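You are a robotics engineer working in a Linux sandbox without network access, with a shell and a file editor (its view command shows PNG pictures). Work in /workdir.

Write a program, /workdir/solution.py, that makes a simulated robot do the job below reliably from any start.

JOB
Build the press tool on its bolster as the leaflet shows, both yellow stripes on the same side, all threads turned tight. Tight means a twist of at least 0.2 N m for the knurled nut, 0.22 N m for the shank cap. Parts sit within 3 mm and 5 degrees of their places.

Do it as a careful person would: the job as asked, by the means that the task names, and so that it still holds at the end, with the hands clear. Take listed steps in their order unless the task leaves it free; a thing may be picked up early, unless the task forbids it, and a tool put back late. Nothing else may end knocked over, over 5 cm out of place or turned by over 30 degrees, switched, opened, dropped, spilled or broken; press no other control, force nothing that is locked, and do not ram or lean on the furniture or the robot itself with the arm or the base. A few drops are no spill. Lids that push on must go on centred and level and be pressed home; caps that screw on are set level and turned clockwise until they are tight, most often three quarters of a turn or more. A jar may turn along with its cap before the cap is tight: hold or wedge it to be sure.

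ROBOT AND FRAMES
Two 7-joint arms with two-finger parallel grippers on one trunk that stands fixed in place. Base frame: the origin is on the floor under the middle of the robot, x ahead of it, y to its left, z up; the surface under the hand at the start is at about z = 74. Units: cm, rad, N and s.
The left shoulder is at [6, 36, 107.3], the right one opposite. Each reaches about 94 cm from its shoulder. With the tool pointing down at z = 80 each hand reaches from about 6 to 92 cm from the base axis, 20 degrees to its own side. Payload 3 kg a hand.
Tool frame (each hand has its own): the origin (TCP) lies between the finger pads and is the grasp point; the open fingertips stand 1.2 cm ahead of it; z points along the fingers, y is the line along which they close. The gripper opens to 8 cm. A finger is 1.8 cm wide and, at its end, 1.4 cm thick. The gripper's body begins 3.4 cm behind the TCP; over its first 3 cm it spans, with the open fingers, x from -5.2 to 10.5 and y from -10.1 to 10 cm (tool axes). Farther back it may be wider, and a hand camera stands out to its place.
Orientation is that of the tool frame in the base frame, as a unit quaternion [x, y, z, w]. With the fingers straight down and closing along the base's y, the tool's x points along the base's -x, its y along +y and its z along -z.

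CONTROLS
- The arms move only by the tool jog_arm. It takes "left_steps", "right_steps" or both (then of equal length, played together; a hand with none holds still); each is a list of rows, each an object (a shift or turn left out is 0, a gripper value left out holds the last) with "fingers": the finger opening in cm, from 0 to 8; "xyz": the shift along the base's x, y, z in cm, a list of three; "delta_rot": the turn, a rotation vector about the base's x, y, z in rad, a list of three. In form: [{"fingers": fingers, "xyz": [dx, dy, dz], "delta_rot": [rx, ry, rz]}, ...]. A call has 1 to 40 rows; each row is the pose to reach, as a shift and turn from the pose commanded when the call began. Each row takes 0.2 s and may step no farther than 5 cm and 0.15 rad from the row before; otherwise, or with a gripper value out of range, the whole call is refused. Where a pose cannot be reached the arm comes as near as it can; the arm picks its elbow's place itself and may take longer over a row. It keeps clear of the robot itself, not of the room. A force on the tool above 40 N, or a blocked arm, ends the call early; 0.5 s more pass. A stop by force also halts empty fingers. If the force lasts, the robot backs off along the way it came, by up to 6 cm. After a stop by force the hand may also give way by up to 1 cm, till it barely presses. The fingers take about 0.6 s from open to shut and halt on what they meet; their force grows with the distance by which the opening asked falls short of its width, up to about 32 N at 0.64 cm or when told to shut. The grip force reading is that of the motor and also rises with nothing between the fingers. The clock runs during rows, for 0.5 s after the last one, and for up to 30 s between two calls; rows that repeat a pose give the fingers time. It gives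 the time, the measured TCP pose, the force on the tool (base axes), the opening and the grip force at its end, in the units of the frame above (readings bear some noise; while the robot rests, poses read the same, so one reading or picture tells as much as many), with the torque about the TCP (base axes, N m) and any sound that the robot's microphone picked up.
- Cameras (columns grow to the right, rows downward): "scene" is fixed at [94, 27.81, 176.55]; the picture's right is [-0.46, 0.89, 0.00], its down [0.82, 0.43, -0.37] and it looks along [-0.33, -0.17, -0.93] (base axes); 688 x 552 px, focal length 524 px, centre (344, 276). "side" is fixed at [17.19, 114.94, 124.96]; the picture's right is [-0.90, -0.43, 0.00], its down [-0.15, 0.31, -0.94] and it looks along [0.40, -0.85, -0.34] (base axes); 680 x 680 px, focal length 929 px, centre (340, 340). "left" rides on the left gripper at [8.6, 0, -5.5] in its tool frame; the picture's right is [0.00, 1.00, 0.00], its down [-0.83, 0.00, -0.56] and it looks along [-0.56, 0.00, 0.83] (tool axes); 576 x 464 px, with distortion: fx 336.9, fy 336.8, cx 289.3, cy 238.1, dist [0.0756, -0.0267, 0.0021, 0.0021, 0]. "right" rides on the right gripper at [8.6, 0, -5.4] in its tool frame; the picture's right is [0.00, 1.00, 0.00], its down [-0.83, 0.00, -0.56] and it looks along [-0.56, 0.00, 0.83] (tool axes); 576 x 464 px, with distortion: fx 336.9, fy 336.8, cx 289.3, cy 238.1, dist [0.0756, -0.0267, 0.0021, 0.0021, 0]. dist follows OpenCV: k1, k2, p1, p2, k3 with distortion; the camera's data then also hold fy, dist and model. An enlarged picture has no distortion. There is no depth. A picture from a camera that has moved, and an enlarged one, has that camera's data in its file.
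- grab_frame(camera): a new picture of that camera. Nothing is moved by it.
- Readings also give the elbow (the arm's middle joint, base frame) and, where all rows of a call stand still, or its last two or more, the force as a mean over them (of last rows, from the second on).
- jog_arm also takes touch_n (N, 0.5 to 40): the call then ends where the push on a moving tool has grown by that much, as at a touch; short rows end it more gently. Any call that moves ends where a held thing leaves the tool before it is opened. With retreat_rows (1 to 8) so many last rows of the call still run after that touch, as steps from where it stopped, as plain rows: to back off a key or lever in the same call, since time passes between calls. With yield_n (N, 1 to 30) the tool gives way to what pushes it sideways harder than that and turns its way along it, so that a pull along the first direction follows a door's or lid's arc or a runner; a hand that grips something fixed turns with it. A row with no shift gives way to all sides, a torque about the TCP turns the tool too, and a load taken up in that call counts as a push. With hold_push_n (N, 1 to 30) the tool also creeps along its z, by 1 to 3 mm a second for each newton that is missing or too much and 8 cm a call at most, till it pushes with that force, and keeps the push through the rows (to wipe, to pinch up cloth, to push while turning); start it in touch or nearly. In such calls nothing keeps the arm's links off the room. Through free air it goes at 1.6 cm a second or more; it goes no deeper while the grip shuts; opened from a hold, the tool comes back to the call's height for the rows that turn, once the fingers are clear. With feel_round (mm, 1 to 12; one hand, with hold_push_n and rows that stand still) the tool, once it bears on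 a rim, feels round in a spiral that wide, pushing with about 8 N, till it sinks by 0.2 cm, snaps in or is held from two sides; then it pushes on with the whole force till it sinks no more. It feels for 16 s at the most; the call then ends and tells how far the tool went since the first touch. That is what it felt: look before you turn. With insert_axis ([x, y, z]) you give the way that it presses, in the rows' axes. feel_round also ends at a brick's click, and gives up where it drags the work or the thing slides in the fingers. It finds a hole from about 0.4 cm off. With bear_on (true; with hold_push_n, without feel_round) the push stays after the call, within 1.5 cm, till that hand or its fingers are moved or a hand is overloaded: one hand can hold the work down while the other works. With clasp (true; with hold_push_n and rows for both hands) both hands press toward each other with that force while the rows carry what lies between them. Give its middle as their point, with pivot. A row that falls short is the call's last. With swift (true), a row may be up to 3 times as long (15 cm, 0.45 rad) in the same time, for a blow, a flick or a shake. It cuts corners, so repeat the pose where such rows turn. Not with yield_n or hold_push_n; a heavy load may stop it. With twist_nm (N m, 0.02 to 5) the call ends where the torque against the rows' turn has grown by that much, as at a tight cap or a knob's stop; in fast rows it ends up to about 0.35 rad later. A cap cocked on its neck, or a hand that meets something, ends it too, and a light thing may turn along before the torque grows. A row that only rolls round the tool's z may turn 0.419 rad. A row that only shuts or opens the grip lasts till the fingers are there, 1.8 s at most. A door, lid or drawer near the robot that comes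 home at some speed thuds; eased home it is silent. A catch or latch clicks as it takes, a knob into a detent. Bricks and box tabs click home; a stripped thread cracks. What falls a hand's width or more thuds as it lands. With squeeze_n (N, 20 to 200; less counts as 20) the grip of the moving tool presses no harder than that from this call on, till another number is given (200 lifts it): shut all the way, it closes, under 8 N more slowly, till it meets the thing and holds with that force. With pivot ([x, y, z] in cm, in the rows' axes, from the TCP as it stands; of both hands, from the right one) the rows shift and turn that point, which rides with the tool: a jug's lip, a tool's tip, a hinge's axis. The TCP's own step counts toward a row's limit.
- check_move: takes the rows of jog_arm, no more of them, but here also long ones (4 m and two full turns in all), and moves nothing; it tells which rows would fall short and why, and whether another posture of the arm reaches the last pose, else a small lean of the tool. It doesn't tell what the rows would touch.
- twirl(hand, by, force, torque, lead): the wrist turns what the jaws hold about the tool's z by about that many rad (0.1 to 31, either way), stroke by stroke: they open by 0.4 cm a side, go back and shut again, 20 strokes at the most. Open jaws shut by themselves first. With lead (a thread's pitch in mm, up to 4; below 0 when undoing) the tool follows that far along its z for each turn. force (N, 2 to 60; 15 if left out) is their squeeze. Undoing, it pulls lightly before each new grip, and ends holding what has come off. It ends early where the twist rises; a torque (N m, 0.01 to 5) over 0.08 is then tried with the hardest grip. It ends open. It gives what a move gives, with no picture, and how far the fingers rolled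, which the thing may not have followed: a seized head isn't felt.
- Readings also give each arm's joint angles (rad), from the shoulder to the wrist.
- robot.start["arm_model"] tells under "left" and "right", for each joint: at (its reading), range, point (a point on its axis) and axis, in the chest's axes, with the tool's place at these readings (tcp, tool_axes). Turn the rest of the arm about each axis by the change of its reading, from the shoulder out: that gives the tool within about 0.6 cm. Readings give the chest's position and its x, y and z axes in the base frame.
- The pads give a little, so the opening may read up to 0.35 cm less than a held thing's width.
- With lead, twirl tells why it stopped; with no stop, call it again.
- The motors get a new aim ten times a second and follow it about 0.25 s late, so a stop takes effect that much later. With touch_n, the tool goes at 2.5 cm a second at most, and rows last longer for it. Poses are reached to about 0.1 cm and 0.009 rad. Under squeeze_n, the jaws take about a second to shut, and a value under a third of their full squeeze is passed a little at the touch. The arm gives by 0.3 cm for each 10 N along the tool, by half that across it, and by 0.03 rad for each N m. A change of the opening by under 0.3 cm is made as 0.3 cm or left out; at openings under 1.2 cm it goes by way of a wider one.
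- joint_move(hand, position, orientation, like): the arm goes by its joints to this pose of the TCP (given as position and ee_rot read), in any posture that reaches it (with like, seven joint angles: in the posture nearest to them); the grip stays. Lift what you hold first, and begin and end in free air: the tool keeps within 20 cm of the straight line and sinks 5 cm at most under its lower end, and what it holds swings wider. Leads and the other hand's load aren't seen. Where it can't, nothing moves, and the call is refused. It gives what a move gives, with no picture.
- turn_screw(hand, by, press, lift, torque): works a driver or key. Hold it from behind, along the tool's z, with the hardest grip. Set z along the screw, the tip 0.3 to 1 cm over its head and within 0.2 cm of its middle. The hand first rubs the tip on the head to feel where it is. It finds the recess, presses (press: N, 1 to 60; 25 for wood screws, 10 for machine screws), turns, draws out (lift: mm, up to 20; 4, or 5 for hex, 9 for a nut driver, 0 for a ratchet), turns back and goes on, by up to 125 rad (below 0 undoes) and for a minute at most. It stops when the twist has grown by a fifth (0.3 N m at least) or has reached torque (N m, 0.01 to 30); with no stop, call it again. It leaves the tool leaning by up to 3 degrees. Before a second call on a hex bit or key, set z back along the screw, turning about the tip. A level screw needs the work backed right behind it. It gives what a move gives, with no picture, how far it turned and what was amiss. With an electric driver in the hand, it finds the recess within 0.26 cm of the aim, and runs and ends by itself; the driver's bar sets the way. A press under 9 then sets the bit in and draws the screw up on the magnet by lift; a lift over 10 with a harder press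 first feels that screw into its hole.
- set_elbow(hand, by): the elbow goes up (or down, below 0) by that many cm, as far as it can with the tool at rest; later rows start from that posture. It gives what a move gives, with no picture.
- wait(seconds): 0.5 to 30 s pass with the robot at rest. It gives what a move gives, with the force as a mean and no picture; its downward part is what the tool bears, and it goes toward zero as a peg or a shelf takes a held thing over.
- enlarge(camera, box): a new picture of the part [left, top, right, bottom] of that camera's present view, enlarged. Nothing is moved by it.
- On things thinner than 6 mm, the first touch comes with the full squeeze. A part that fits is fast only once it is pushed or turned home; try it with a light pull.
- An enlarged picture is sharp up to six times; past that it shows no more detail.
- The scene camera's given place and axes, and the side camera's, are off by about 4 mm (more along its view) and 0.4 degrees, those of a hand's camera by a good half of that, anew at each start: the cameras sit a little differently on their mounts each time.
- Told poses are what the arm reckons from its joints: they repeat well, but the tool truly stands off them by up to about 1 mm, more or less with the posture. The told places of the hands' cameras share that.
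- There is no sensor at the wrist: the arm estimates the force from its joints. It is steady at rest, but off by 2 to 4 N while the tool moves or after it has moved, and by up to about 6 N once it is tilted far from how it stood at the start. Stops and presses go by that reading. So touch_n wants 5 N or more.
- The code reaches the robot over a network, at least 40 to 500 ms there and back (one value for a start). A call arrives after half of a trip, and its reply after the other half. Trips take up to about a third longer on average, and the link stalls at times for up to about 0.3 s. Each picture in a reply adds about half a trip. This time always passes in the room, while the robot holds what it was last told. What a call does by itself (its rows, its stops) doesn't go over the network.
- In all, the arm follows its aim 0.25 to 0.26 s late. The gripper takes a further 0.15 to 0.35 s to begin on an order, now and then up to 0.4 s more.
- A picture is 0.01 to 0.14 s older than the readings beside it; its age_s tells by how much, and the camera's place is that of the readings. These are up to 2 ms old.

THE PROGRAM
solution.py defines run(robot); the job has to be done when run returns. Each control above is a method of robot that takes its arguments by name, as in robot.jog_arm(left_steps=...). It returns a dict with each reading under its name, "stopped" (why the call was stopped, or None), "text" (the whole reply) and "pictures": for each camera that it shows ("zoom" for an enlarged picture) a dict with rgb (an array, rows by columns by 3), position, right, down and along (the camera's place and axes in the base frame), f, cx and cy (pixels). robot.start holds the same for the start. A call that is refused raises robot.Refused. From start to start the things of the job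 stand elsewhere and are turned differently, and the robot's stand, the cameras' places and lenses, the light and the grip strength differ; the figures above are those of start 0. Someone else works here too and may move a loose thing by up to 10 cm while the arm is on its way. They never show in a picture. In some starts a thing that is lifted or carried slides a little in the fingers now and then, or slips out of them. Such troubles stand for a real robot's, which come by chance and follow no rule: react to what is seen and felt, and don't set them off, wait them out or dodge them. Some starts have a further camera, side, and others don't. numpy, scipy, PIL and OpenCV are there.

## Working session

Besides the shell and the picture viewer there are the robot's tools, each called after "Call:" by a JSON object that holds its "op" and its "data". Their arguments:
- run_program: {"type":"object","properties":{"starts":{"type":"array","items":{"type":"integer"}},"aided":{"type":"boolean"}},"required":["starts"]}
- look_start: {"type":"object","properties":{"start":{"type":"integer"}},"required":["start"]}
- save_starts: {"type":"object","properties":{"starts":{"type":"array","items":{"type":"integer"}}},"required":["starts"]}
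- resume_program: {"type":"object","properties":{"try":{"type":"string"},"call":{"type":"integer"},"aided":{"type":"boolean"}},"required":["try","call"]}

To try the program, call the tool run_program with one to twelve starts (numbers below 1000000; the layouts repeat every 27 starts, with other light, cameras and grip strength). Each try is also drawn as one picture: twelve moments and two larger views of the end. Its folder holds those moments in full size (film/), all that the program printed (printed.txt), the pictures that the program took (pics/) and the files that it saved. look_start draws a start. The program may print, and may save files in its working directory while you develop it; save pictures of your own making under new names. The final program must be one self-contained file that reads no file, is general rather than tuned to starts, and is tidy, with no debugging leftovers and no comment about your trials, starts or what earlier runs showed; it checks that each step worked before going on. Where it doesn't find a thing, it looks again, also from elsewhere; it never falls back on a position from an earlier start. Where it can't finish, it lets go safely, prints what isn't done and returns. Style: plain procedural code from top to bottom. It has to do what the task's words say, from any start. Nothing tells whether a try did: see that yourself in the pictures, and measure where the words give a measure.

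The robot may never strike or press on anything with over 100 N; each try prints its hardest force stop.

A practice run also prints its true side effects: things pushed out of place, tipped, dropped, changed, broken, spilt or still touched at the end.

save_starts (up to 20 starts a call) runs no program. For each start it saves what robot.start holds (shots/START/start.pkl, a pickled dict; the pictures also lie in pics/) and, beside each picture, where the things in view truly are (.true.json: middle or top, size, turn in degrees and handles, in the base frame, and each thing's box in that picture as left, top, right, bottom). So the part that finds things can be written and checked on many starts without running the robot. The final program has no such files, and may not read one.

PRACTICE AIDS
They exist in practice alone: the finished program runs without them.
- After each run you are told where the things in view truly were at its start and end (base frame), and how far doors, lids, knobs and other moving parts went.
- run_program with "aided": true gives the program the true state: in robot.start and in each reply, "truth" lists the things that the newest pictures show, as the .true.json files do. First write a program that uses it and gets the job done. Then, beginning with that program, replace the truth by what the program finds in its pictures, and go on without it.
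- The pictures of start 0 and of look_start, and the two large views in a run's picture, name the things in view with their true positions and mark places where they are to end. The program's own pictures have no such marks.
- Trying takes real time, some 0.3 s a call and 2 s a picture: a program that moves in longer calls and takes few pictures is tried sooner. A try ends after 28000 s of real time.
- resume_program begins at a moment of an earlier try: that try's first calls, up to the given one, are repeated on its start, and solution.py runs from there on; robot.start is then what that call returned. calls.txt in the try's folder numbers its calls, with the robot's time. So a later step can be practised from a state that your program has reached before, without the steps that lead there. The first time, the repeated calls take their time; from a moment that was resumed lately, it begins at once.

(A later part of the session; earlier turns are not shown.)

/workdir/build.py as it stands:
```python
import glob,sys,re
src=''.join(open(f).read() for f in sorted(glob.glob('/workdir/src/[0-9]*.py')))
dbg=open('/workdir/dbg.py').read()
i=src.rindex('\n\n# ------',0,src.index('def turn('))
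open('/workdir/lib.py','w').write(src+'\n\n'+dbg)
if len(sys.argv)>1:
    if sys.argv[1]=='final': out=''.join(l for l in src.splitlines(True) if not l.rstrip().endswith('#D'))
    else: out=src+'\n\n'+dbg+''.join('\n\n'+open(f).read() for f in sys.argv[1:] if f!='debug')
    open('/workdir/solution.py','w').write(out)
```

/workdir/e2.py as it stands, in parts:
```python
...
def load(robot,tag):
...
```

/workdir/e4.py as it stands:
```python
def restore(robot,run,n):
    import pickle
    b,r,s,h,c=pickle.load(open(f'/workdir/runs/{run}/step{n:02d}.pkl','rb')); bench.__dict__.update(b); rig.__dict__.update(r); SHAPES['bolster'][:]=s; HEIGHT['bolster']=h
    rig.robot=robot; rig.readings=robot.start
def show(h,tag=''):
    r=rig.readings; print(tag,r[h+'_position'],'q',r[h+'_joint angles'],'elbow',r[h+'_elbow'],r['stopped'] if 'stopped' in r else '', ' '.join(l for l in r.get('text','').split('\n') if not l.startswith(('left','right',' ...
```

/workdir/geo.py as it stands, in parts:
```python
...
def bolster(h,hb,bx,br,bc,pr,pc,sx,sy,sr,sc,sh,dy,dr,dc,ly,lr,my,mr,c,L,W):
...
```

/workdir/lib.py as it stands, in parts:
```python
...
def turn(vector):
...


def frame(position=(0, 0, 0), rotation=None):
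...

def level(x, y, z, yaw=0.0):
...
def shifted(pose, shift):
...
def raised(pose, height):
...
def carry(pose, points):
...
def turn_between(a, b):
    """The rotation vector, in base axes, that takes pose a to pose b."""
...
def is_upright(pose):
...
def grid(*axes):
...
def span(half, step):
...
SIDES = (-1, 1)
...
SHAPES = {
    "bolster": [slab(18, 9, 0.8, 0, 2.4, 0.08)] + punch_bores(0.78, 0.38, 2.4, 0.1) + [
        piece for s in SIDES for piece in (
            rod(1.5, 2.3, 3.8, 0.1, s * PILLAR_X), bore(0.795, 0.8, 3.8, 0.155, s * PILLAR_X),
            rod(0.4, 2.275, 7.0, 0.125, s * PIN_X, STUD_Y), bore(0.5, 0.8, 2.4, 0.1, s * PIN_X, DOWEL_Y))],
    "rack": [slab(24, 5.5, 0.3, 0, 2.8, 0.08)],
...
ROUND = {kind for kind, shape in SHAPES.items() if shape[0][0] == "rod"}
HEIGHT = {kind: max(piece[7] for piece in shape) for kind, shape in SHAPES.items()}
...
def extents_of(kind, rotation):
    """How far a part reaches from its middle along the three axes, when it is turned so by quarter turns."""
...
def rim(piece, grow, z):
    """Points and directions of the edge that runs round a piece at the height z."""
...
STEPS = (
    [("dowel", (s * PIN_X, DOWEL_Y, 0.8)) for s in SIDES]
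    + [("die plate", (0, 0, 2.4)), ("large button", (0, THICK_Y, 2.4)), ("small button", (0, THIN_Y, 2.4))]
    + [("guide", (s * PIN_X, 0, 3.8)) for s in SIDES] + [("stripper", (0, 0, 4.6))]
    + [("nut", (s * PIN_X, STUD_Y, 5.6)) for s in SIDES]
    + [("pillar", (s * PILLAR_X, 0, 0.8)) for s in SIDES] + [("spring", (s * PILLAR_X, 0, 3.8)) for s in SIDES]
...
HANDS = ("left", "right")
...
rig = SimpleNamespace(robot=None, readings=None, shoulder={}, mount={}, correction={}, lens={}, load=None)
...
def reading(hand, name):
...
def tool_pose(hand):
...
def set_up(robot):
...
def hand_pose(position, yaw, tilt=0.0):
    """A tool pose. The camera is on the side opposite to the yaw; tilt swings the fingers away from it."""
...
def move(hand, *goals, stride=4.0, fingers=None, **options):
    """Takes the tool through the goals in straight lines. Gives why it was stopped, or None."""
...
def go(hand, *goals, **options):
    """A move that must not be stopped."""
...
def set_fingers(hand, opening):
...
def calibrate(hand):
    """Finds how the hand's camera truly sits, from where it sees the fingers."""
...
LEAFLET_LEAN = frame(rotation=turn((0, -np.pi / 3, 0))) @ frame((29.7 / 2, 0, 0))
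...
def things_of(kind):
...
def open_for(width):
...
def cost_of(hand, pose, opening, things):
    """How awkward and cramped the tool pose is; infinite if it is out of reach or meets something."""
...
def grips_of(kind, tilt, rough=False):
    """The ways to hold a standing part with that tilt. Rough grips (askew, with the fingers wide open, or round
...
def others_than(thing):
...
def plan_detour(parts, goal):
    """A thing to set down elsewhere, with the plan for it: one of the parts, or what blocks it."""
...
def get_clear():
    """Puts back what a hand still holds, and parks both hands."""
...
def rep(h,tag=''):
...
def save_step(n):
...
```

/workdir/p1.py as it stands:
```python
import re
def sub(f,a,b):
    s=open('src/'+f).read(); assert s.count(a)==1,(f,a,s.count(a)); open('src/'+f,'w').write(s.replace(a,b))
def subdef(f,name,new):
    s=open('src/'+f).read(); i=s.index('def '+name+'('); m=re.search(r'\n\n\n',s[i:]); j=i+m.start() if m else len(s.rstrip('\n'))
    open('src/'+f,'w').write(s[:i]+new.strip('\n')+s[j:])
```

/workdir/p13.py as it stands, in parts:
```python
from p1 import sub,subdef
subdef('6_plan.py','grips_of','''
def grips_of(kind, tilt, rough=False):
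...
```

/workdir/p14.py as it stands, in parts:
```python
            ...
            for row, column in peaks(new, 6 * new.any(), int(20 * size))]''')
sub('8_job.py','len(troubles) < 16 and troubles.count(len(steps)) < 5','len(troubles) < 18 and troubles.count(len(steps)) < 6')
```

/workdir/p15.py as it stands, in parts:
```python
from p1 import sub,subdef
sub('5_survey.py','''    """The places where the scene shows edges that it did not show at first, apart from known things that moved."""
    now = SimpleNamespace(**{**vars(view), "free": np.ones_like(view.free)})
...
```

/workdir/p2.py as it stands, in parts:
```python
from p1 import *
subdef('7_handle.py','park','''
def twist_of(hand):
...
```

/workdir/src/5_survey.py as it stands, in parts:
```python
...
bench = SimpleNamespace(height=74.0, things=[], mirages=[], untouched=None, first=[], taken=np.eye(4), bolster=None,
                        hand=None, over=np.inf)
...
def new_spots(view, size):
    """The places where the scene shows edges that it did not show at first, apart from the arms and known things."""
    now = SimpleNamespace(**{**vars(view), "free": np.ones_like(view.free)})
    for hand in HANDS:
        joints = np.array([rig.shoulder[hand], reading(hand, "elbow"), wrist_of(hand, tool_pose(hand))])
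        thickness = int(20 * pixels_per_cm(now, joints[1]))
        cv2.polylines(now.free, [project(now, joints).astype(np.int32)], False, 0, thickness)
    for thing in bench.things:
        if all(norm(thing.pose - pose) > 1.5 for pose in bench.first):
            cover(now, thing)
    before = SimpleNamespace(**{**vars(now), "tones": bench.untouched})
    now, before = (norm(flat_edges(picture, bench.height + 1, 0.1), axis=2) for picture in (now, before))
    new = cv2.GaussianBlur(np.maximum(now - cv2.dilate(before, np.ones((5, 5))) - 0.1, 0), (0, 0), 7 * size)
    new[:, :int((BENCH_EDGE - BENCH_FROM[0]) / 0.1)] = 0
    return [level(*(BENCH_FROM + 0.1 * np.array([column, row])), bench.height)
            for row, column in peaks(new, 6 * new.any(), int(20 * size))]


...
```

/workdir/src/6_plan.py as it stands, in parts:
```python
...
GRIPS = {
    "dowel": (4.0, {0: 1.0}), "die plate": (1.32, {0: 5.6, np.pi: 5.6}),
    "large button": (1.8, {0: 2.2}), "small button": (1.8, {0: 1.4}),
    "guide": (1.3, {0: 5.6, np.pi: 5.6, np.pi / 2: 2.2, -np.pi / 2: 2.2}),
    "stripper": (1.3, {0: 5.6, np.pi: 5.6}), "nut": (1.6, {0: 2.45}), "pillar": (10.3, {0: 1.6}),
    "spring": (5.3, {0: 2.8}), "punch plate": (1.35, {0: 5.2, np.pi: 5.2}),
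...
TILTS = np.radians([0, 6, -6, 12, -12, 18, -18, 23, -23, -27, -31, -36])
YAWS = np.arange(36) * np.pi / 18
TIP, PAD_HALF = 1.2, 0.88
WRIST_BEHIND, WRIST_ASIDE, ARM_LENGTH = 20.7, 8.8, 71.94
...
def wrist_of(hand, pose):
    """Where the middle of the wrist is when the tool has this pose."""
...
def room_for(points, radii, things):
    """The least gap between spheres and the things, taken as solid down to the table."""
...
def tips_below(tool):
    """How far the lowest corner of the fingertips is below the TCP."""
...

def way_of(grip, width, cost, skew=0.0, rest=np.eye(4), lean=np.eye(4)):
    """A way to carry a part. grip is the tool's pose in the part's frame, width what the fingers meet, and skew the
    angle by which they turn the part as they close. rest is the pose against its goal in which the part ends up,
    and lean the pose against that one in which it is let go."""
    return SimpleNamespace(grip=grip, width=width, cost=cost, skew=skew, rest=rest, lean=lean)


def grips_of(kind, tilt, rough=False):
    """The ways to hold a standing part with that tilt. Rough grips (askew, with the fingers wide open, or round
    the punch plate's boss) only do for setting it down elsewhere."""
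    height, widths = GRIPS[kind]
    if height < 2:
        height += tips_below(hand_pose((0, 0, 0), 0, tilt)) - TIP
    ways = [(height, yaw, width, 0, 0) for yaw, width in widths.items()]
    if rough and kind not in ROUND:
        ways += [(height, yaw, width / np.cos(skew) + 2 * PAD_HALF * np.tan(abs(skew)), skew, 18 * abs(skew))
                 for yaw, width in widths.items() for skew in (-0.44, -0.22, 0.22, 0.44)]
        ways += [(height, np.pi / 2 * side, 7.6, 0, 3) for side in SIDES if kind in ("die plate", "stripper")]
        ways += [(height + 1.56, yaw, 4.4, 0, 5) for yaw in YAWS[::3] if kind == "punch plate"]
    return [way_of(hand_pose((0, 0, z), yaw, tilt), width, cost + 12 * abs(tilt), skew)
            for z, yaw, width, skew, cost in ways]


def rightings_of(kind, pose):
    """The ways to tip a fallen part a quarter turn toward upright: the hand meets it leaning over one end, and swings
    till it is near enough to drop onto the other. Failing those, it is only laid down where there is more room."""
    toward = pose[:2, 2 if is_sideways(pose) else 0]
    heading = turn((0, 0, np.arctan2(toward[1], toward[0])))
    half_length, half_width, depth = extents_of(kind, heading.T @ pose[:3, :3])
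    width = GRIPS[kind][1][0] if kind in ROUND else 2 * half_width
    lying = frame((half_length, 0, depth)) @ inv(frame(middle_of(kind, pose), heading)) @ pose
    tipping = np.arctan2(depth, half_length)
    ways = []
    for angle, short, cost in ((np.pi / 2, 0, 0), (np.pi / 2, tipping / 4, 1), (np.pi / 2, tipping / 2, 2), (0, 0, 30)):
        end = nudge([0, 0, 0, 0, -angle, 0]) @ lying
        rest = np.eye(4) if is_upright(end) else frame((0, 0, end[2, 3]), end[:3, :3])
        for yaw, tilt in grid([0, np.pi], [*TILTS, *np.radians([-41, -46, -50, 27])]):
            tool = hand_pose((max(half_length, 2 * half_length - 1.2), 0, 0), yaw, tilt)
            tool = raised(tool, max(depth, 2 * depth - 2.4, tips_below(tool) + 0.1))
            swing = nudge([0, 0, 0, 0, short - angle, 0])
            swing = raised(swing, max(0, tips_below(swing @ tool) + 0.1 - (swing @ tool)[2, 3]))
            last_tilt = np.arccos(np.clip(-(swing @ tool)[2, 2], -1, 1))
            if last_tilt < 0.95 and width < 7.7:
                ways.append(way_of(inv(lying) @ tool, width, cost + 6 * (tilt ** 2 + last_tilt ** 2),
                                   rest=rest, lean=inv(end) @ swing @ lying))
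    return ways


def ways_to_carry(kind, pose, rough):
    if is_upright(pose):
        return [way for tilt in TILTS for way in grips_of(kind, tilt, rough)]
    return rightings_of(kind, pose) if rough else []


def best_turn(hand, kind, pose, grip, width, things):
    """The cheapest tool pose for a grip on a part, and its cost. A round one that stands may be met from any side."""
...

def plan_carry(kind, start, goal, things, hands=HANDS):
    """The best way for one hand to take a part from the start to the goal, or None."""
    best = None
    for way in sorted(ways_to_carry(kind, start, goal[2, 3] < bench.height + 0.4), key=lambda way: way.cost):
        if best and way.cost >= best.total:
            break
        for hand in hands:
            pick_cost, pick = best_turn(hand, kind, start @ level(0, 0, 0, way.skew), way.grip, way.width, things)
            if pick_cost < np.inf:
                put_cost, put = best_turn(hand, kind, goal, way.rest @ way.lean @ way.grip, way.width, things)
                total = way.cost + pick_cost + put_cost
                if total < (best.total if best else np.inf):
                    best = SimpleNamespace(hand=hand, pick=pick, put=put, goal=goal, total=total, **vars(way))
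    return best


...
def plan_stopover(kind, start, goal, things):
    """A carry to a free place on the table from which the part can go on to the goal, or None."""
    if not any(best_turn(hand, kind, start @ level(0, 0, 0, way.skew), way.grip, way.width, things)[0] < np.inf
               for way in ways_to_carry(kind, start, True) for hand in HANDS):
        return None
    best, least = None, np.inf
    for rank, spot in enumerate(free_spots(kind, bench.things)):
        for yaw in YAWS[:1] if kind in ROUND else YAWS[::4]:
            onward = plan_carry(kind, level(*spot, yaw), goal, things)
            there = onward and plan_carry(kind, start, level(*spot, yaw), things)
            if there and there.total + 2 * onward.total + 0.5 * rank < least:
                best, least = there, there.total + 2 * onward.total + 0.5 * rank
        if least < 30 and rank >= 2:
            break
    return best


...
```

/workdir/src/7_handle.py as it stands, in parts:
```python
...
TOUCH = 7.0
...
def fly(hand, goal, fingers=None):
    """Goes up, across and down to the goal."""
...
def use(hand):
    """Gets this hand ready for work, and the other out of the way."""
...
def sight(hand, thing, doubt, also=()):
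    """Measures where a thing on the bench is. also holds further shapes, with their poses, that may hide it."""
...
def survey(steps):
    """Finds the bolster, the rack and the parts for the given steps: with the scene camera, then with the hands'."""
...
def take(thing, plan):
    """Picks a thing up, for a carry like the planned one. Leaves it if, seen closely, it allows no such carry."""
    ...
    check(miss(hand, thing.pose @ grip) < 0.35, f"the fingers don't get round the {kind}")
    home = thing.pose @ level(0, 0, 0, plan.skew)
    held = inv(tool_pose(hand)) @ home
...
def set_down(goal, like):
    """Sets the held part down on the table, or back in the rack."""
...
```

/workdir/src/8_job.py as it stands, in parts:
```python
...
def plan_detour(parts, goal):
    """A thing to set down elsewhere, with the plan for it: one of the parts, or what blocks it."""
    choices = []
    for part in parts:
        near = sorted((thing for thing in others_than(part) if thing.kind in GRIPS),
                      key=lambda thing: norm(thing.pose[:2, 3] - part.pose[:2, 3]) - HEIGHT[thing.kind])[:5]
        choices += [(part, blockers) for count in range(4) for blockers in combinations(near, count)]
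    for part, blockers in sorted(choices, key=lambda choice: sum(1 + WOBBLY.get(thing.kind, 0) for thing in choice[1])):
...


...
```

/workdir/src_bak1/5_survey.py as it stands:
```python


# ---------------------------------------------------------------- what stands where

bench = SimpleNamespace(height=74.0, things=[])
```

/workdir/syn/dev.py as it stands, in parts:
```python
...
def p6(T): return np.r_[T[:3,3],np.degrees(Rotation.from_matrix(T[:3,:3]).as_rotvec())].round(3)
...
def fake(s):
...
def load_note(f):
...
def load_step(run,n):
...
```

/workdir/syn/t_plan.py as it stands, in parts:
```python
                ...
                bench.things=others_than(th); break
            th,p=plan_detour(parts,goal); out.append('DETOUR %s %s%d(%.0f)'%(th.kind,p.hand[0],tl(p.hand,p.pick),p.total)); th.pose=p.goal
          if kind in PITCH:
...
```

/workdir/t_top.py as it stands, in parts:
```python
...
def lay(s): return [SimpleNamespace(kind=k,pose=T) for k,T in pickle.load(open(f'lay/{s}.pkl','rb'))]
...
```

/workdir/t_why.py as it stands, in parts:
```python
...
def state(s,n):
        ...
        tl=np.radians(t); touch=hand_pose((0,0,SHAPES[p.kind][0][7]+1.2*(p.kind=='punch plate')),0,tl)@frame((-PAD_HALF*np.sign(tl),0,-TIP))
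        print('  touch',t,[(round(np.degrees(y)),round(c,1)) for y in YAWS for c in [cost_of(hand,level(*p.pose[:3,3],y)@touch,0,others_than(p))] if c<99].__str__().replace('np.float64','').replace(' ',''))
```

View /workdir/v/a.jpg

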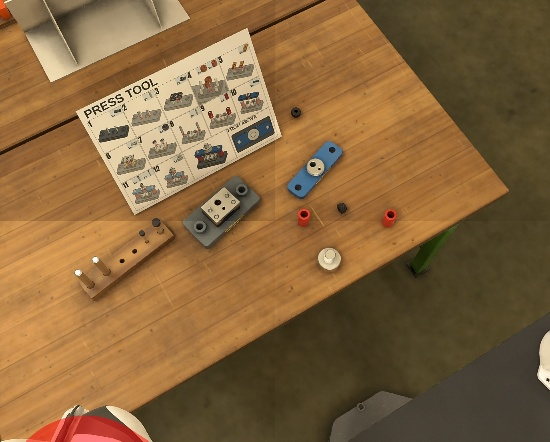

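View /workdir/v/a.png

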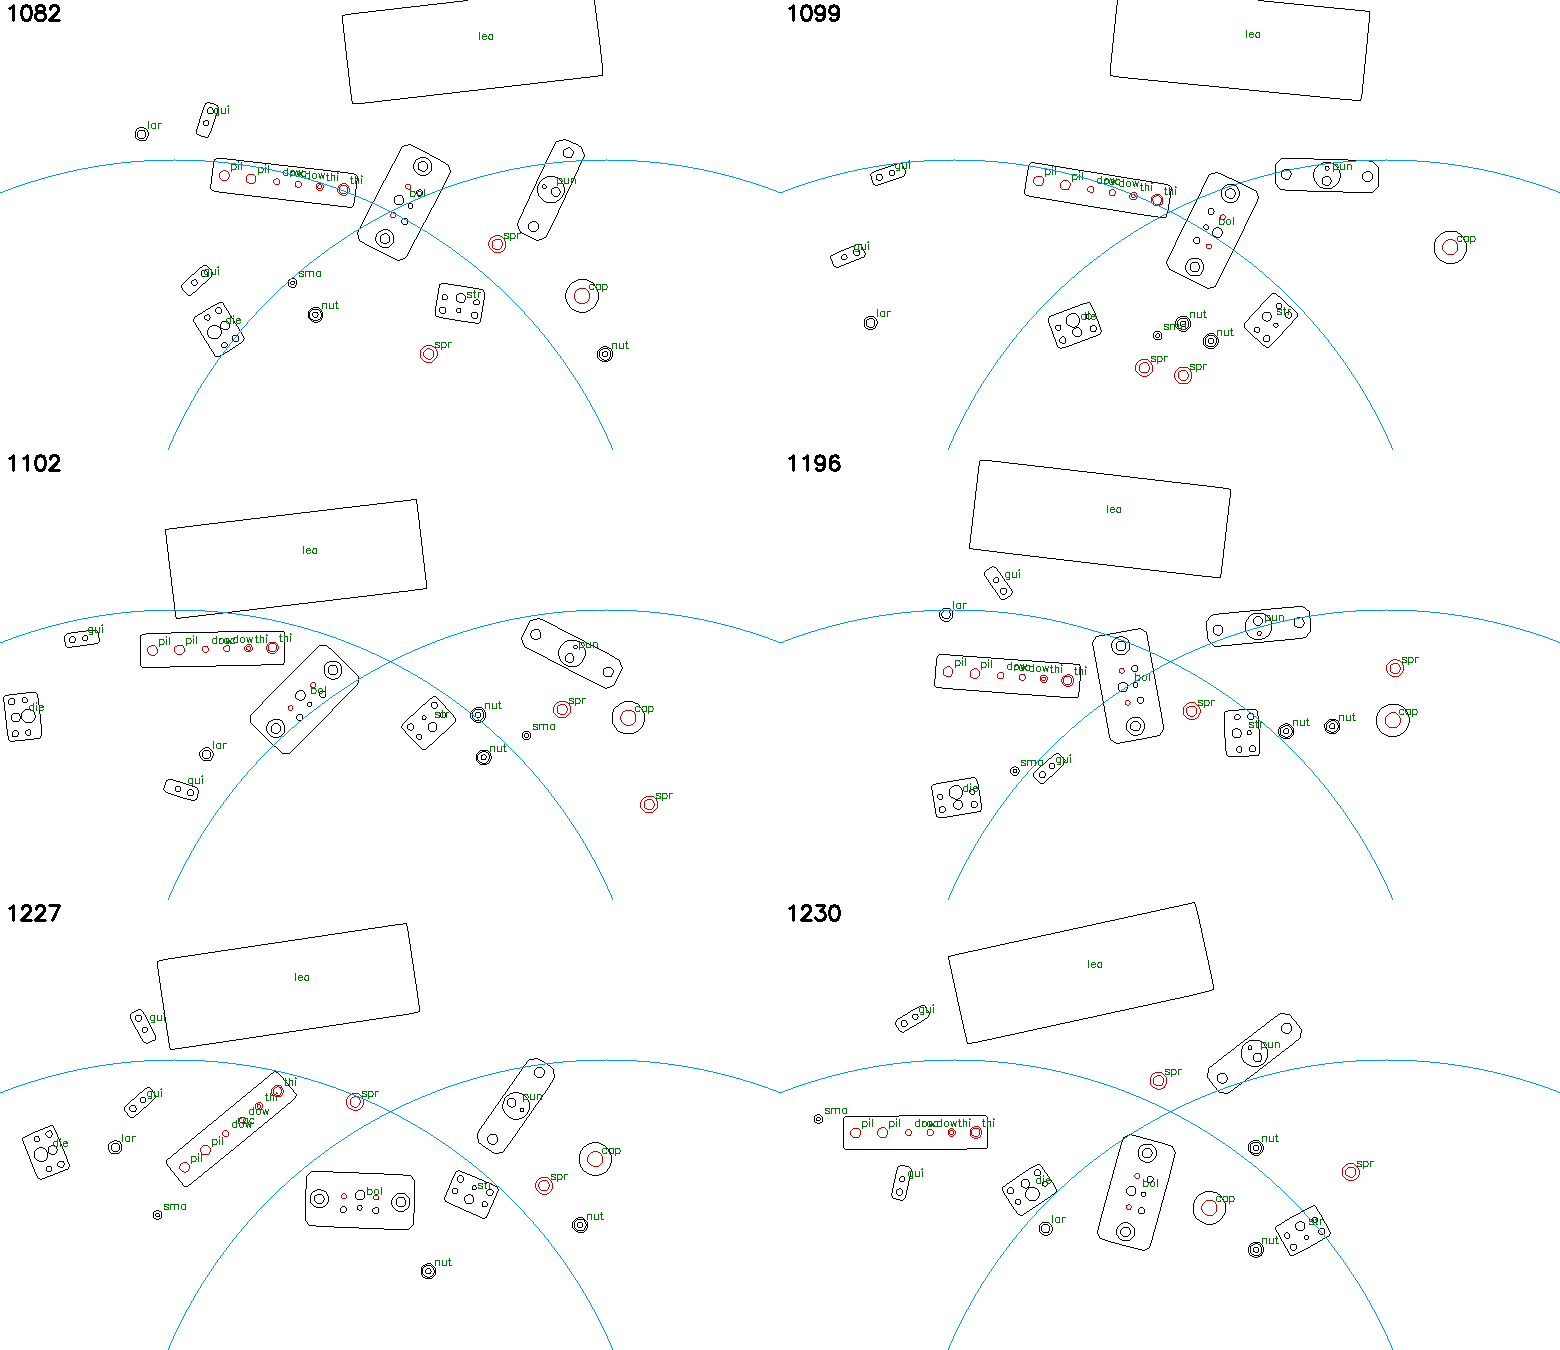

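```bash
cd /workdir && cat > p16.py <<'E'
from p1 import sub,subdef
sub('5_survey.py','''        joints = np.array([rig.shoulder[hand], reading(hand, "elbow"), wrist_of(hand, tool_pose(hand))])
''','''        joints = np.vstack([reading(hand, "elbow"), carry(tool_pose(hand), [(0, 0, -WRIST_BEHIND), (0, 0, -6)])])
''')
sub('5_survey.py','thickness = int(20 *','thickness = int(22 *')
sub('6_plan.py','''def plan_carry(''','''def can_hold(kind, pose, rough, things):
    """Whether any hand has the reach and the room to hold a part at this pose."""
    return any(best_turn(hand, kind, pose @ level(0, 0, 0, way.skew), way.grip, way.width, things)[0] < np.inf
               for way in ways_to_carry(kind, pose, rough) for hand in HANDS)


def plan_carry(''')
sub('6_plan.py','''    if not any(best_turn(hand, kind, start @ level(0, 0, 0, way.skew), way.grip, way.width, things)[0] < np.inf
               for way in ways_to_carry(kind, start, True) for hand in HANDS):
        return None''','''    if not can_hold(kind, goal, False, things) or not can_hold(kind, start, True, things):
        return None''')
sub('8_job.py','''    """A thing to set down elsewhere, with the plan for it: one of the parts, or what blocks it."""
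    choices = []
    for part in parts:
        near = sorted((thing for thing in others_than(part) if thing.kind in GRIPS),
                      key=lambda thing: norm(thing.pose[:2, 3] - part.pose[:2, 3]) - HEIGHT[thing.kind])[:5]
''','''    """A thing to set down elsewhere, with the plan for it: one of the parts, or what blocks it or its goal."""
    choices = []
    for part in parts:
        ends = np.array([part.pose[:2, 3], goal[:2, 3]])
        near = sorted((thing for thing in others_than(part) if thing.kind in GRIPS),
                      key=lambda thing: norm(thing.pose[:2, 3] - ends, axis=1).min() - HEIGHT[thing.kind])[:7]
''')
E
python3 p16.py; python3 build.py
python3 - <<'E'
from dev import *
load_step('053_start21',8); v=pickle.load(open('runs/053_start21/ov.pkl','rb'))
rig.readings=load_note('runs/053_start21/n001.pkl').readings
bench.things=[t for t in bench.things if is_upright(t.pose) or t.kind=='leaflet']
print([p[:2,3] for p in new_spots(v,1.235)])
E
cat syn_?.txt | wc -l; F=$(grep -h FAIL syn_?.txt | cut -d' ' -f1); echo $F; pkill -f t_plan.py; OMP_NUM_THREADS=1 timeout 550 python3 t_plan.py $F | sed -E 's/[a-z ]+:[lr]-?[0-9]+\([0-9]+\),?//g; s/(press|turn) [a-z ]+-?[0-9. ]+,?//g'
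```

```text
[array([47.6, 57. ]), array([ 62.2, -10.5]), array([44. , 53.5]), array([46.1, 55.1]), array([52.4, 10.9]), array([59.4, 27.6])]
159
1005 1008 1082 1099 1102 1196 1227 1230 1237
1005 12s DETOUR die plate l0(0), FAIL no hand can get at the guide
1008 9s FAIL no hand can get at the guide
1082 28s DETOUR dowel l0(1),  DETOUR thick punch l6(1), DETOUR die plate l0(0),  DETOUR pillar l0(0), DETOUR guide l-27(15),  
1099 10 DETOUR thick punch l6(1),
1102 9s DETOUR thick punch l0(0), DETOUR punch plate r0(0)
1196 9s DETOUR thick punch l0(0), DETOUR punch plate r6(3)
1227 9s FAIL no hand can get at the guide
1230 11s FAIL no hand can get at the guide, DETOUR punch plate r18(9)
1237 25s DETOUR dowel l0(1),  DETOUR thick punch l12(3), DETOUR die plate l0(1),  DETOUR stripper r0(3),  DETOUR pillar l0(0), 
```

```bash
cd /workdir && sed -i 's/thickness = int(22 \*/thickness = int(30 */' src/5_survey.py && python3 build.py && python3 - <<'E'
from dev import *
load_step('053_start21',8); v=pickle.load(open('runs/053_start21/ov.pkl','rb'))
rig.readings=load_note('runs/053_start21/n001.pkl').readings
bench.things=[t for t in bench.things if is_upright(t.pose) or t.kind=='leaflet']
print([p[:2,3] for p in new_spots(v,1.235)])
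E
cat > t_why3.py <<'E'
from t_why import *
import t_why
_f=fake; t_why.fake=lambda s:_f(s%27)
for s in map(int,sys.argv[1:]):
    p=state(s,6); print('==',s,p.kind,p6(p.pose))
    O=[t for t in others_than(p) if t.kind not in GRIPS]
    ok=[]
    for hand in ['left']:
      for t in np.radians([0,12,18,23,27,-12,-18,-23,-27,-31,-36,-41,-46,-50]):
        for w in grips_of(p.kind,t,True):
          for off in (0,-1,1,-2,2):
              if abs(off)>1 and w.width>5: continue
              g=w.grip; d=g[:3,0]*(1,1,0); g=shifted(g,off*d/norm(d))
              c=cost_of(hand,p.pose@level(0,0,0,w.skew)@g,open_for(w.width),O)
              if c<99: ok.append((round(c+w.cost+2*abs(off),1),round(w.width,1),round(np.degrees(t)),w.skew,off))
    print('  ',str(sorted(ok)[:8]).replace('np.float64',''))
E
python3 t_why3.py 1005 1008 1227 1230
```

```text
[array([ 62.2, -10.5]), array([52.4, 10.9]), array([59.4, 27.6]), array([98.8, 58.3]), array([85.4, 35.5]), array([95.1, 52. ])]
== 1005 guide [92.69  41.469 74.     0.     0.     0.695]
   [((15.7), (6.1), 27, -0.22, 1), ((17.7), (6.1), -36, -0.22, -1), ((18.1), (6.1), -31, -0.22, -1), ((18.2), (6.1), -41, -0.22, -1), ((19.3), (6.1), -46, -0.22, -1), ((19.3), (6.1), -27, -0.22, -1), ((19.5), (6.1), -46, -0.22, 0), ((19.8), (6.1), -50, -0.22, 0)]
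== 1008 guide [ 93.062  34.405  74.      0.      0.    -77.207]
   [((27.3), (3.3), -46, -0.44, -2), ((28.2), (3.3), -50, -0.44, -2)]
== 1227 guide [ 90.982  41.246  74.      0.      0.    118.126]
   []
== 1230 guide [  92.314   43.03    74.      -0.      -0.    -148.736]
   [((20.2), (3.3), 27, 0.44, 2)]
```

```bash
cd /workdir && grep -n "skew" src/*.py | cut -c1-140 | grep -v "6_plan.py:9" ; cat > p17.py <<'E'
from p1 import sub,subdef
sub('6_plan.py','''YAWS = np''','''ROUGH_TILTS = np.r_[TILTS, np.radians([27, -41, -46, -50])]
YAWS = np''')
sub('6_plan.py','[*TILTS, *np.radians([-41, -46, -50, 27])]','ROUGH_TILTS')
subdef('6_plan.py','way_of','''
def way_of(grip, width, cost, skew=np.eye(4), rest=np.eye(4), lean=np.eye(4)):
    """A way to carry a part. grip is the tool's pose in the part's frame, width what the fingers meet, and skew the
    pose into which they turn the part as they close. rest is the pose against its goal in which the part ends up,
    and lean the pose against that one in which it is let go."""
    return SimpleNamespace(grip=grip, width=width, cost=cost, skew=skew, rest=rest, lean=lean)
''')
subdef('6_plan.py','grips_of','''
def grips_of(kind, tilt, rough=False):
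    """The ways to hold a standing part with that tilt. Rough grips (askew, off its middle, with the fingers wide open
    or round the punch plate's boss) only do for setting it down elsewhere."""
    height, widths = GRIPS[kind]
    if height < 2:
        height += tips_below(hand_pose((0, 0, 0), 0, tilt)) - TIP
    cost, ways = 12 * abs(tilt), []
    for yaw, width in widths.items():
        for angle in span(0.44 * (rough and kind not in ROUND), 0.22):
            for offset in span(1.9 * (rough and extents_of(kind, turn((0, 0, yaw)))[0] > 2.75), 1.9):
                middle = level(0, 0, 0, yaw) @ frame((offset, 0, 0))
                ways.append(way_of(middle @ hand_pose((0, 0, height), 0, tilt),
                                   width / np.cos(angle) + 2 * PAD_HALF * np.tan(abs(angle)),
                                   cost + 18 * abs(angle) + 4 * abs(offset),
                                   middle @ level(0, 0, 0, angle) @ inv(middle)))
    if rough and kind in ("die plate", "stripper"):
        ways += [way_of(hand_pose((0, 0, height), side * np.pi / 2, tilt), 7.6, cost + 3) for side in SIDES]
    if rough and kind == "punch plate":
        ways += [way_of(hand_pose((0, 0, height + 1.56), yaw, tilt), 4.4, cost + 5) for yaw in YAWS[::3]]
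    return ways
''')
sub('6_plan.py','for tilt in TILTS for way in grips_of(kind, tilt, rough)]','for tilt in (ROUGH_TILTS if rough else TILTS) for way in grips_of(kind, tilt, rough)]')
sub('6_plan.py','pose @ level(0, 0, 0, way.skew)','pose @ way.skew')
sub('6_plan.py','start @ level(0, 0, 0, way.skew)','start @ way.skew')
sub('7_handle.py','thing.pose @ level(0, 0, 0, plan.skew)','thing.pose @ plan.skew')
E
python3 p17.py; python3 build.py; sed -i "s/out.append('DETOUR %s %s%d(%.0f)'%(th.kind,p.hand\[0\],tl(p.hand,p.pick),p.total))/out.append('DETOUR %s %s%d w%.1f o%.1f(%.0f)'%(th.kind,p.hand[0],tl(p.hand,p.pick),p.width,norm(p.grip[:2,3]),p.total))/" t_plan.py
cat > tp.sh <<'E'
OMP_NUM_THREADS=1 python3 t_plan.py $@ | sed -E 's/ [a-z ]+:[lr]-?[0-9]+\([0-9]+\),?//g; s/ (press|turn) [a-z ]+-?[0-9. ]+,?//g'
E
sh tp.sh 1005 1008 1227 1230 $(seq 0 9) > a.txt & sh tp.sh $(seq 10 26) > b.txt; wait; cat a.txt b.txt
```

```text
src/6_plan.py:100:    return SimpleNamespace(grip=grip, width=width, cost=cost, skew=skew, rest=rest, lean=lean)
src/6_plan.py:104:    """The ways to hold a standing part with that tilt. Rough grips (askew, with the fingers wide open, or round
src/6_plan.py:111:        ways += [(height, yaw, width / np.cos(skew) + 2 * PAD_HALF * np.tan(abs(skew)), skew, 18 * abs(skew))
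src/6_plan.py:112:                 for yaw, width in widths.items() for skew in (-0.44, -0.22, 0.22, 0.44)]
src/6_plan.py:115:    return [way_of(hand_pose((0, 0, z), yaw, tilt), width, cost + 12 * abs(tilt), skew)
src/6_plan.py:116:            for z, yaw, width, skew, cost in ways]
src/6_plan.py:159:    return any(best_turn(hand, kind, pose @ level(0, 0, 0, way.skew), way.grip, way.width, things)[0] < np.inf
src/6_plan.py:170:            pick_cost, pick = best_turn(hand, kind, start @ level(0, 0, 0, way.skew), way.grip, way.width, things)
src/7_handle.py:227:    home = thing.pose @ level(0, 0, 0, plan.skew)
1005 24s DETOUR die plate l0 w5.6 o0.0(0), DETOUR pillar l0 w1.6 o0.0(0), DETOUR guide l-46 w6.1 o0.0(20)
1008 22s FAIL no hand can get at the guide
1227 19s FAIL no hand can get at the guide
1230 23s FAIL no hand can get at the guide, DETOUR punch plate r18 w4.4 o0.0(9)
0 20s DETOUR pillar l0 w1.6 o0.0(0), DETOUR pillar l0 w1.6 o0.0(0),
1 7s DETOUR guide l12 w6.1 o0.0(8)
2 5s
3 10s DETOUR die plate l0 w5.6 o0.0(0), DETOUR stripper r0 w7.6 o0.0(3),
4 5s 
5 6s
6 5s
7 4s
8 20s DETOUR die plate l0 w7.6 o0.0(3), DETOUR guide l-36 w3.3 o0.0(20)
9 4s
10 6s
11 20s DETOUR die plate r27 w5.6 o0.0(8), DETOUR large button l0 w2.2 o0.0(0), DETOUR guide l0 w5.6 o0.0(0), DETOUR stripper r-31 w7.6 o0.0(14),
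12 5s
13 5s 
14 9s DETOUR punch plate r-36 w5.2 o0.0(10)
15 15s DETOUR guide l12 w6.1 o0.0(7), DETOUR stripper l0 w7.6 o0.0(4), DETOUR punch plate r0 w5.2 o0.0(0)
16 14s DETOUR guide l-18 w2.2 o0.0(5), DETOUR stripper l6 w5.6 o0.0(3),
17 4s 
18 7s DETOUR punch plate r6 w5.2 o0.0(3)
19 4s
20 4s
21 10s DETOUR guide l12 w2.6 o0.0(9),
22 5s
23 8s DETOUR guide l27 w2.2 o0.0(8),
24 8s DETOUR punch plate r18 w4.4 o0.0(9)
25 23s DETOUR die plate l-27 w5.6 o0.0(8),
26 10s DETOUR punch plate r23 w4.4 o0.0(11)
```

```bash
cd /workdir && cat > p18.py <<'E'
from p1 import sub,subdef
subdef('6_plan.py','grips_of','''
def grips_of(kind, tilt, rough=False):
    """The ways to hold a standing part with that tilt. Rough grips (askew, off to one side, with the fingers wide open
    or round the punch plate's boss) only do for setting it down elsewhere."""
    height, widths = GRIPS[kind]
    if height < 2:
        height += tips_below(hand_pose((0, 0, 0), 0, tilt)) - TIP
    cost, ways = 12 * abs(tilt), []
    for yaw, width in widths.items():
        grip = hand_pose((0, 0, height), yaw, tilt)
        for angle, offset in grid(span(0.44, 0.22), span(1.5, 1.5)) if rough and kind not in ROUND else [(0, 0)]:
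            met = width / np.cos(angle) + 2 * PAD_HALF * np.tan(abs(angle)) + 2 * abs(offset)
            skew = level(0, 0, 0, angle) @ frame(offset * grip[:3, 1])
            if met < 7.7:
                ways.append(way_of(grip, met, cost + 18 * abs(angle) + 5 * abs(offset), skew))
    if rough and kind in ("die plate", "stripper"):
        ways += [way_of(hand_pose((0, 0, height), side * np.pi / 2, tilt), 7.6, cost + 3) for side in SIDES]
    if rough and kind == "punch plate":
        ways += [way_of(hand_pose((0, 0, height + 1.56), yaw, tilt), 4.4, cost + 5) for yaw in YAWS[::3]]
    return ways
''')
sub('6_plan.py','pose into which they turn the part as they close. rest','pose into which they push the part as they close. rest')
E
python3 p18.py; python3 build.py; sh tp.sh 1005 1008 0 8 > a.txt & sh tp.sh 1227 1230 11 21 > b.txt; wait; cat a.txt b.txt
```

```text
1005 21s DETOUR die plate l0 w5.6 o0.0(0), DETOUR pillar l0 w1.6 o0.0(0), DETOUR guide l-46 w6.1 o0.0(20)
1008 23s FAIL no hand can get at the guide
0 35s DETOUR pillar l0 w1.6 o0.0(0), DETOUR pillar l0 w1.6 o0.0(0),
8 26s DETOUR die plate l0 w7.6 o0.0(3), DETOUR guide l-36 w3.3 o0.0(20)
1227 17s FAIL no hand can get at the guide
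1230 21s FAIL no hand can get at the guide, DETOUR punch plate r18 w4.4 o0.0(9)
11 27s DETOUR die plate r27 w5.6 o0.0(8), DETOUR large button l0 w2.2 o0.0(0), DETOUR guide l0 w5.6 o0.0(0), DETOUR stripper r-31 w7.6 o0.0(14),
21 19s DETOUR guide l12 w2.6 o0.0(9),
```

```bash
cd /workdir && cat > t_why4.py <<'E'
from t_why import *
import t_why
_f=fake; t_why.fake=lambda s:_f(s%27)
for s in map(int,sys.argv[1:]):
    p=state(s,6); print('==',s,p.kind,p6(p.pose))
    O=[t for t in others_than(p) if t.kind not in GRIPS]
    ok=[]
    for t in ROUGH_TILTS:
        touch=hand_pose((0,0,.8),0,t)@frame((-PAD_HALF*np.sign(t),0,-TIP))
        for off in (-2,0,2):
            for y in YAWS:
                c=cost_of('left',level(*carry(p.pose,(0,off,0)),y)@touch,0,O)
                if c<99: ok.append((round(c+12*abs(t),1),round(np.degrees(t)),round(np.degrees(y)),off))
    print(len(ok),str(sorted(ok)[:6]).replace('np.float64',''))
E
python3 t_why4.py 1008 1227 1230
python3 - <<'E'
from t_top import *
fake(0)
def stats(R):
    o=[]
    for s in R:
        L=lay(s); lf=[t for t in L if t.kind=='leaflet'][0].pose@inv(LEAFLET_LEAN)
        for t in L:
            if t.kind in GRIPS:
                l=carry(inv(lf),t.pose[:3,3]); r=min(norm(t.pose[:2,3]-rig.shoulder[h][:2]) for h in HANDS)
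                if l[0]>-5: o.append((s,t.kind[:7],round(l[0],1),round(abs(l[1])-21,1),round(r,1)))
    return o
print(str(stats(range(27))).replace('np.float64',''))
print(str(stats([1005,1008,1227,1230])).replace('np.float64',''))
E
```

```text
== 1008 guide [ 93.062  34.405  74.      0.      0.    -77.207]
8 [((7.9), 27, 320, -2), ((8.0), 27, 330, -2), ((13.0), -41, 160, -2), ((13.2), -36, 160, -2), ((13.6), -46, 160, -2), ((14.3), -46, 170, -2)]
== 1227 guide [ 90.982  41.246  74.      0.      0.    118.126]
47 [((5.7), 27, 330, 2), ((5.9), 27, 320, 2), ((6.1), 27, 340, 2), ((6.3), 23, 0, 2), ((6.3), 23, 350, 2), ((6.3), 27, 350, 2)]
== 1230 guide [  92.314   43.03    74.      -0.      -0.    -148.736]
23 [((6.8), 27, 350, -2), ((7.4), 27, 340, -2), ((10.3), -31, 170, -2), ((10.3), -27, 170, -2), ((10.5), -36, 180, -2), ((10.9), -41, 180, -2)]
[(3, 'pillar', (-2.4), (16.7), (78.2)), (3, 'pillar', (-4.0), (12.5), (78.7)), (3, 'large b', (1.9), (32.1), (77.1)), (4, 'guide', (0.2), (20.7), (75.9)), (8, 'pillar', (-4.9), (17.1), (73.9)), (8, 'pillar', (-3.5), (21.4), (74.1)), (8, 'guide', (7.0), (12.2), (86.6)), (8, 'small b', (-5.0), (-9.0), (85.1)), (9, 'punch p', (-2.9), (12.2), (79.8)), (10, 'guide', (-5.0), (24.7), (75.8)), (10, 'large b', (1.4), (7.6), (83.6)), (12, 'spring', (-0.5), (18.9), (81.7)), (13, 'pillar', (-4.1), (17.9), (76.4)), (13, 'pillar', (-4.4), (13.4), (75.8)), (13, 'dowel', (-4.9), (5.4), (75.5)), (13, 'dowel', (-4.7), (9.1), (75.6)), (14, 'punch p', (-1.1), (12.3), (87.4)), (15, 'pillar', (-5.0), (19.9), (74.0)), (15, 'guide', (2.5), (22.4), (81.6)), (16, 'guide', (0.2), (8.3), (80.9)), (17, 'pillar', (-4.0), (15.6), (75.2)), (17, 'pillar', (-4.5), (11.1), (75.4)), (17, 'dowel', (-4.9), (6.9), (75.8)), (18, 'small b', (-4.7), (-10.0), (83.3)),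 (19, 'spring', (-2.8), (18.8), (80.3)), (21, 'guide', (2.6), (5.4), (82.5)), (21, 'large b', (-0.3), (15.1), (80.4)), (21, 'nut', (3.0), (6.9), (85.9)), (23, 'guide', (10.5), (27.2), (85.0)), (24, 'pillar', (-4.0), (19.9), (73.4))]
[(1005, 'guide', (7.4), (9.1), (86.9)), (1008, 'guide', (7.9), (4.9), (87.1)), (1227, 'guide', (4.4), (4.0), (85.1)), (1230, 'guide', (6.1), (8.1), (86.6))]
```

```bash
cd /workdir && cat > p19.py <<'E'
from p1 import sub,subdef
subdef('6_plan.py','way_of','''
def way_of(grip, width, cost, skew=0.0, rest=np.eye(4), lean=np.eye(4)):
    """A way to carry a part. grip is the tool's pose in the part's frame, width what the fingers meet, and skew the
    angle by which they turn the part as they close. rest is the pose against its goal in which the part ends up,
    and lean the pose against that one in which it is let go."""
    return SimpleNamespace(grip=grip, width=width, cost=cost, skew=skew, rest=rest, lean=lean)
''')
sub('6_plan.py','pose @ way.skew','pose @ level(0, 0, 0, way.skew)')
sub('6_plan.py','start @ way.skew','start @ level(0, 0, 0, way.skew)')
sub('7_handle.py','thing.pose @ plan.skew','thing.pose @ level(0, 0, 0, plan.skew)')
sub('6_plan.py','for tilt in (ROUGH_TILTS if rough else TILTS) for way in grips_of(kind, tilt, rough)]','for tilt in TILTS for way in grips_of(kind, tilt, rough)]')
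E
python3 p19.py; python3 p13.py; cat > e12.py <<'E'
def run(robot):
    set_up(robot)
    for hand in HANDS: calibrate(hand)
    get_clear(); survey(STEPS); save_step(0)
    try:
        part=things_of('punch plate')[0]
        take(*plan_detour([part],bench.bolster.pose@level(0,0,8.8)))
        set_down(rig.load.put @ inv(rig.load.lean @ rig.load.grip), rig.load.put)
        print('plate at',p6(things_of('punch plate')[0].pose))
    except Trouble as t: print('trouble',t); get_clear()
    for part,tilt in zip(things_of('guide')+things_of('stripper')+things_of('punch plate'),np.radians([23,-36,18,18])):
      try:
        opts=[]
        piece=SHAPES[part.kind][0]
        spot=(piece[3]-3,0,piece[7]) if part.kind=='punch plate' else (0,2,piece[7])
        touch=hand_pose((0,0,0),0,tilt)@frame((-PAD_HALF*np.sign(tilt),0,-TIP))
        for hand in HANDS:
          for y in YAWS:
            local=level(*spot,y)@touch
            for a in YAWS[::9]:
              d=turn((0,0,a))@(4,0,0)
              P=carry(shifted(part.pose,d),rim(piece,0,.3)[0])
              if P[:,0].min()>48 and room_for(P,np.zeros(len(P)),others_than(part))>1:
                opts.append((sum(cost_of(hand,shifted(part.pose@local,k*d),0,others_than(part)) for k in (0,1))+(part.pose@local)[:3,2]@d,hand,local,d))
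        c,hand,local,d=min(opts,key=lambda o:o[0])
        use(hand); fly(hand,raised(part.pose@local,4),fingers=8); sight(hand,part,1.6)
        set_fingers(hand,0); rep(hand,'idle')
        move(hand,raised(part.pose@local,-.4),stride=.5,touch_n=TOUCH); rep(hand,'touch %.2f'%(tool_pose(hand)[2,3]-(part.pose@local)[2,3]))
        go(hand,shifted(tool_pose(hand),d-(0,0,.15)),stride=.5); rep(hand,'dragged')
        go(hand,raised(tool_pose(hand),4)); set_fingers(hand,8)
        before=part.pose; part.pose=shifted(part.pose,d/2); sight(hand,part,2.8)
        print(part.kind,'want',d,'got',part.pose[:3,3]-before[:3,3],np.degrees(turn_between(before,part.pose)))
      except Trouble as t: print('trouble',t); get_clear()
E
python3 build.py e4.py e12.py
```

```text
(no output)
```

Call:
{"op": "run_program", "data": {"starts": [24,26], "aided": true}}

```text
start 24: the program ran to its end; ended at 239 s after 123 calls; force stops 0; side effects: none; picture: runs/054_start24/film.png
truly, at the start (base frame, cm): die set bolster middle [63.9, 3.2, 77.5], turned -177.0 degrees; guide pillar middle [77.9, 50.8, 80.5], turned -94.0 degrees; dowel pin middle [77.3, 42.1, 77.1], turned -94.0 degrees; strip guide middle [63.1, 28.1, 74.4], turned -56.0 degrees; urethane spring middle [64.9, -18.6, 76.5], turned 43.0 degrees; guide pillar middle [77.6, 46.4, 80.5], turned -94.0 degrees; dowel pin middle [77.0, 38.5, 77.1], turned -94.0 degrees; strip guide middle [71.1, 62.9, 74.4], turned -169.0 degrees; urethane spring middle [49.5, 0.9, 76.5], turned -126.0 degrees; die plate middle [54.2, 47.5, 74.7], turned -172.0 degrees; stripper plate middle [73.2, -16.7, 74.5], turned 158.0 degrees; punch plate middle [80.8, 0.6, 75.4], turned 84.0 degrees; small die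 button middle [70.4, 53.8, 74.7], turned -155.0 degrees; thin punch middle [76.8, 34.9, 78.7], turned -94.0 degrees; large die button middle [61.0, 13.5, 74.7], turned 51.0 degrees; thick punch middle [76.5, 30.9, 78.7], turned -94.0 degrees
truly, at the end (base frame, cm): die set bolster middle [63.9, 3.2, 77.5], turned -177.0 degrees; guide pillar middle [77.9, 50.8, 80.5], turned -94.0 degrees; dowel pin middle [77.3, 42.1, 77.1], turned -94.0 degrees; strip guide middle [62.2, 36.2, 74.4], turned -53.0 degrees; urethane spring middle [64.9, -18.6, 76.5], turned 43.0 degrees; guide pillar middle [77.6, 46.4, 80.5], turned -94.0 degrees; dowel pin middle [77.0, 38.5, 77.1], turned -94.0 degrees; strip guide middle [68.6, 62.9, 74.4], turned -175.0 degrees; urethane spring middle [49.5, 0.9, 76.5], turned -126.0 degrees; die plate middle [54.2, 47.5, 74.7], turned -172.0 degrees; stripper plate middle [73.2, -19.5, 74.5], turned 159.0 degrees; punch plate middle [56.0, -33.5, 75.4], turned 37.0 degrees; small die button middle [70.4, 53.8, 74.7], turned -155.0 degrees; thin punch middle [76.8, 34.9, 78.7], turned -94.0 degrees; large die button middle [61.0, 13.5, 74.7], turned 51.0 degrees; thick punch middle [76.5, 30.9, 78.7], turned -94.0 degrees
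plate at [ 54.   -34.    74.05  -0.    -0.    40.  ]
guide want [-4.  0.  0.] got [-2.548  0.027  0.01 ] [ 0.     0.    -5.607]
trouble the guide is not where it was
stripper want [-0. -4.  0.] got [ 0.003 -2.8    0.019] [0.    0.    1.732]
punch plate want [4. 0. 0.] got [2.013 0.448 0.016] [-0.     0.    -3.917]

start 26: the program ran to its end; ended at 265 s after 121 calls; force stops 1, the hardest at 40 N; side effects: none; picture: runs/054_start26/film.png
truly, at the start (base frame, cm): die set bolster middle [69.4, 6.0, 77.5], turned -1.0 degrees; guide pillar middle [82.9, 45.4, 80.5], turned -87.0 degrees; dowel pin middle [83.3, 36.6, 77.1], turned -87.0 degrees; strip guide middle [58.7, 38.5, 74.4], turned 172.0 degrees; urethane spring middle [56.4, -13.7, 76.5], turned 78.0 degrees; guide pillar middle [83.1, 40.9, 80.5], turned -87.0 degrees; dowel pin middle [83.5, 33.0, 77.1], turned -87.0 degrees; strip guide middle [69.6, 39.8, 74.4], turned -82.0 degrees; urethane spring middle [59.3, -20.7, 76.5], turned -114.0 degrees; die plate middle [66.9, 19.7, 74.7], turned 157.0 degrees; stripper plate middle [74.6, -7.9, 74.5], turned 91.0 degrees; punch plate middle [86.7, -8.2, 75.4], turned -98.0 degrees; small die button middle [62.8, 29.7, 74.7], turned 2.0 degrees; thin punch middle [83.7, 29.4, 78.7], turned -87.0 degrees; large die button middle [57.8, 27.9, 74.7], turned -137.0 degrees; thick punch middle [83.9, 25.4, 78.7], turned -87.0 degrees
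truly, at the end (base frame, cm): die set bolster middle [69.4, 6.0, 77.5], turned -1.0 degrees; guide pillar middle [82.9, 45.4, 80.5], turned -87.0 degrees; dowel pin middle [83.3, 36.6, 77.1], turned -87.0 degrees; strip guide middle [58.7, 38.4, 74.4], turned 172.0 degrees; urethane spring middle [56.4, -13.7, 76.5], turned 78.0 degrees; guide pillar middle [83.1, 40.9, 80.5], turned -87.0 degrees; dowel pin middle [83.5, 33.0, 77.1], turned -87.0 degrees; strip guide middle [66.7, 39.9, 74.4], turned -82.0 degrees; urethane spring middle [59.3, -20.7, 76.5], turned -114.0 degrees; die plate middle [66.9, 19.7, 74.7], turned 157.0 degrees; stripper plate middle [74.6, -8.5, 74.5], turned 94.0 degrees; punch plate middle [54.3, -40.1, 75.4], turned -118.0 degrees; small die button middle [62.8, 29.7, 74.7], turned 2.0 degrees; thin punch middle [83.7, 29.4, 78.7], turned -87.0 degrees; large die button middle [57.8, 27.9, 74.7], turned -137.0 degrees; thick punch middle [83.9, 25.4, 78.7], turned -87.0 degrees
plate at [  54.    -40.     74.01    0.      0.   -120.  ]
guide want [-4.  0.  0.] got [-2.881  0.072  0.014] [0.   0.   0.82]
guide want [-0. -4.  0.] got [ 0.003 -0.095 -0.006] [ 0.     0.    -0.039]
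stripper want [-0. -4.  0.] got [-0.023 -0.584 -0.015] [0.    0.    2.947]
punch plate want [4. 0. 0.] got [ 0.273 -0.117  0.016] [ 0.    -0.     1.826]
```

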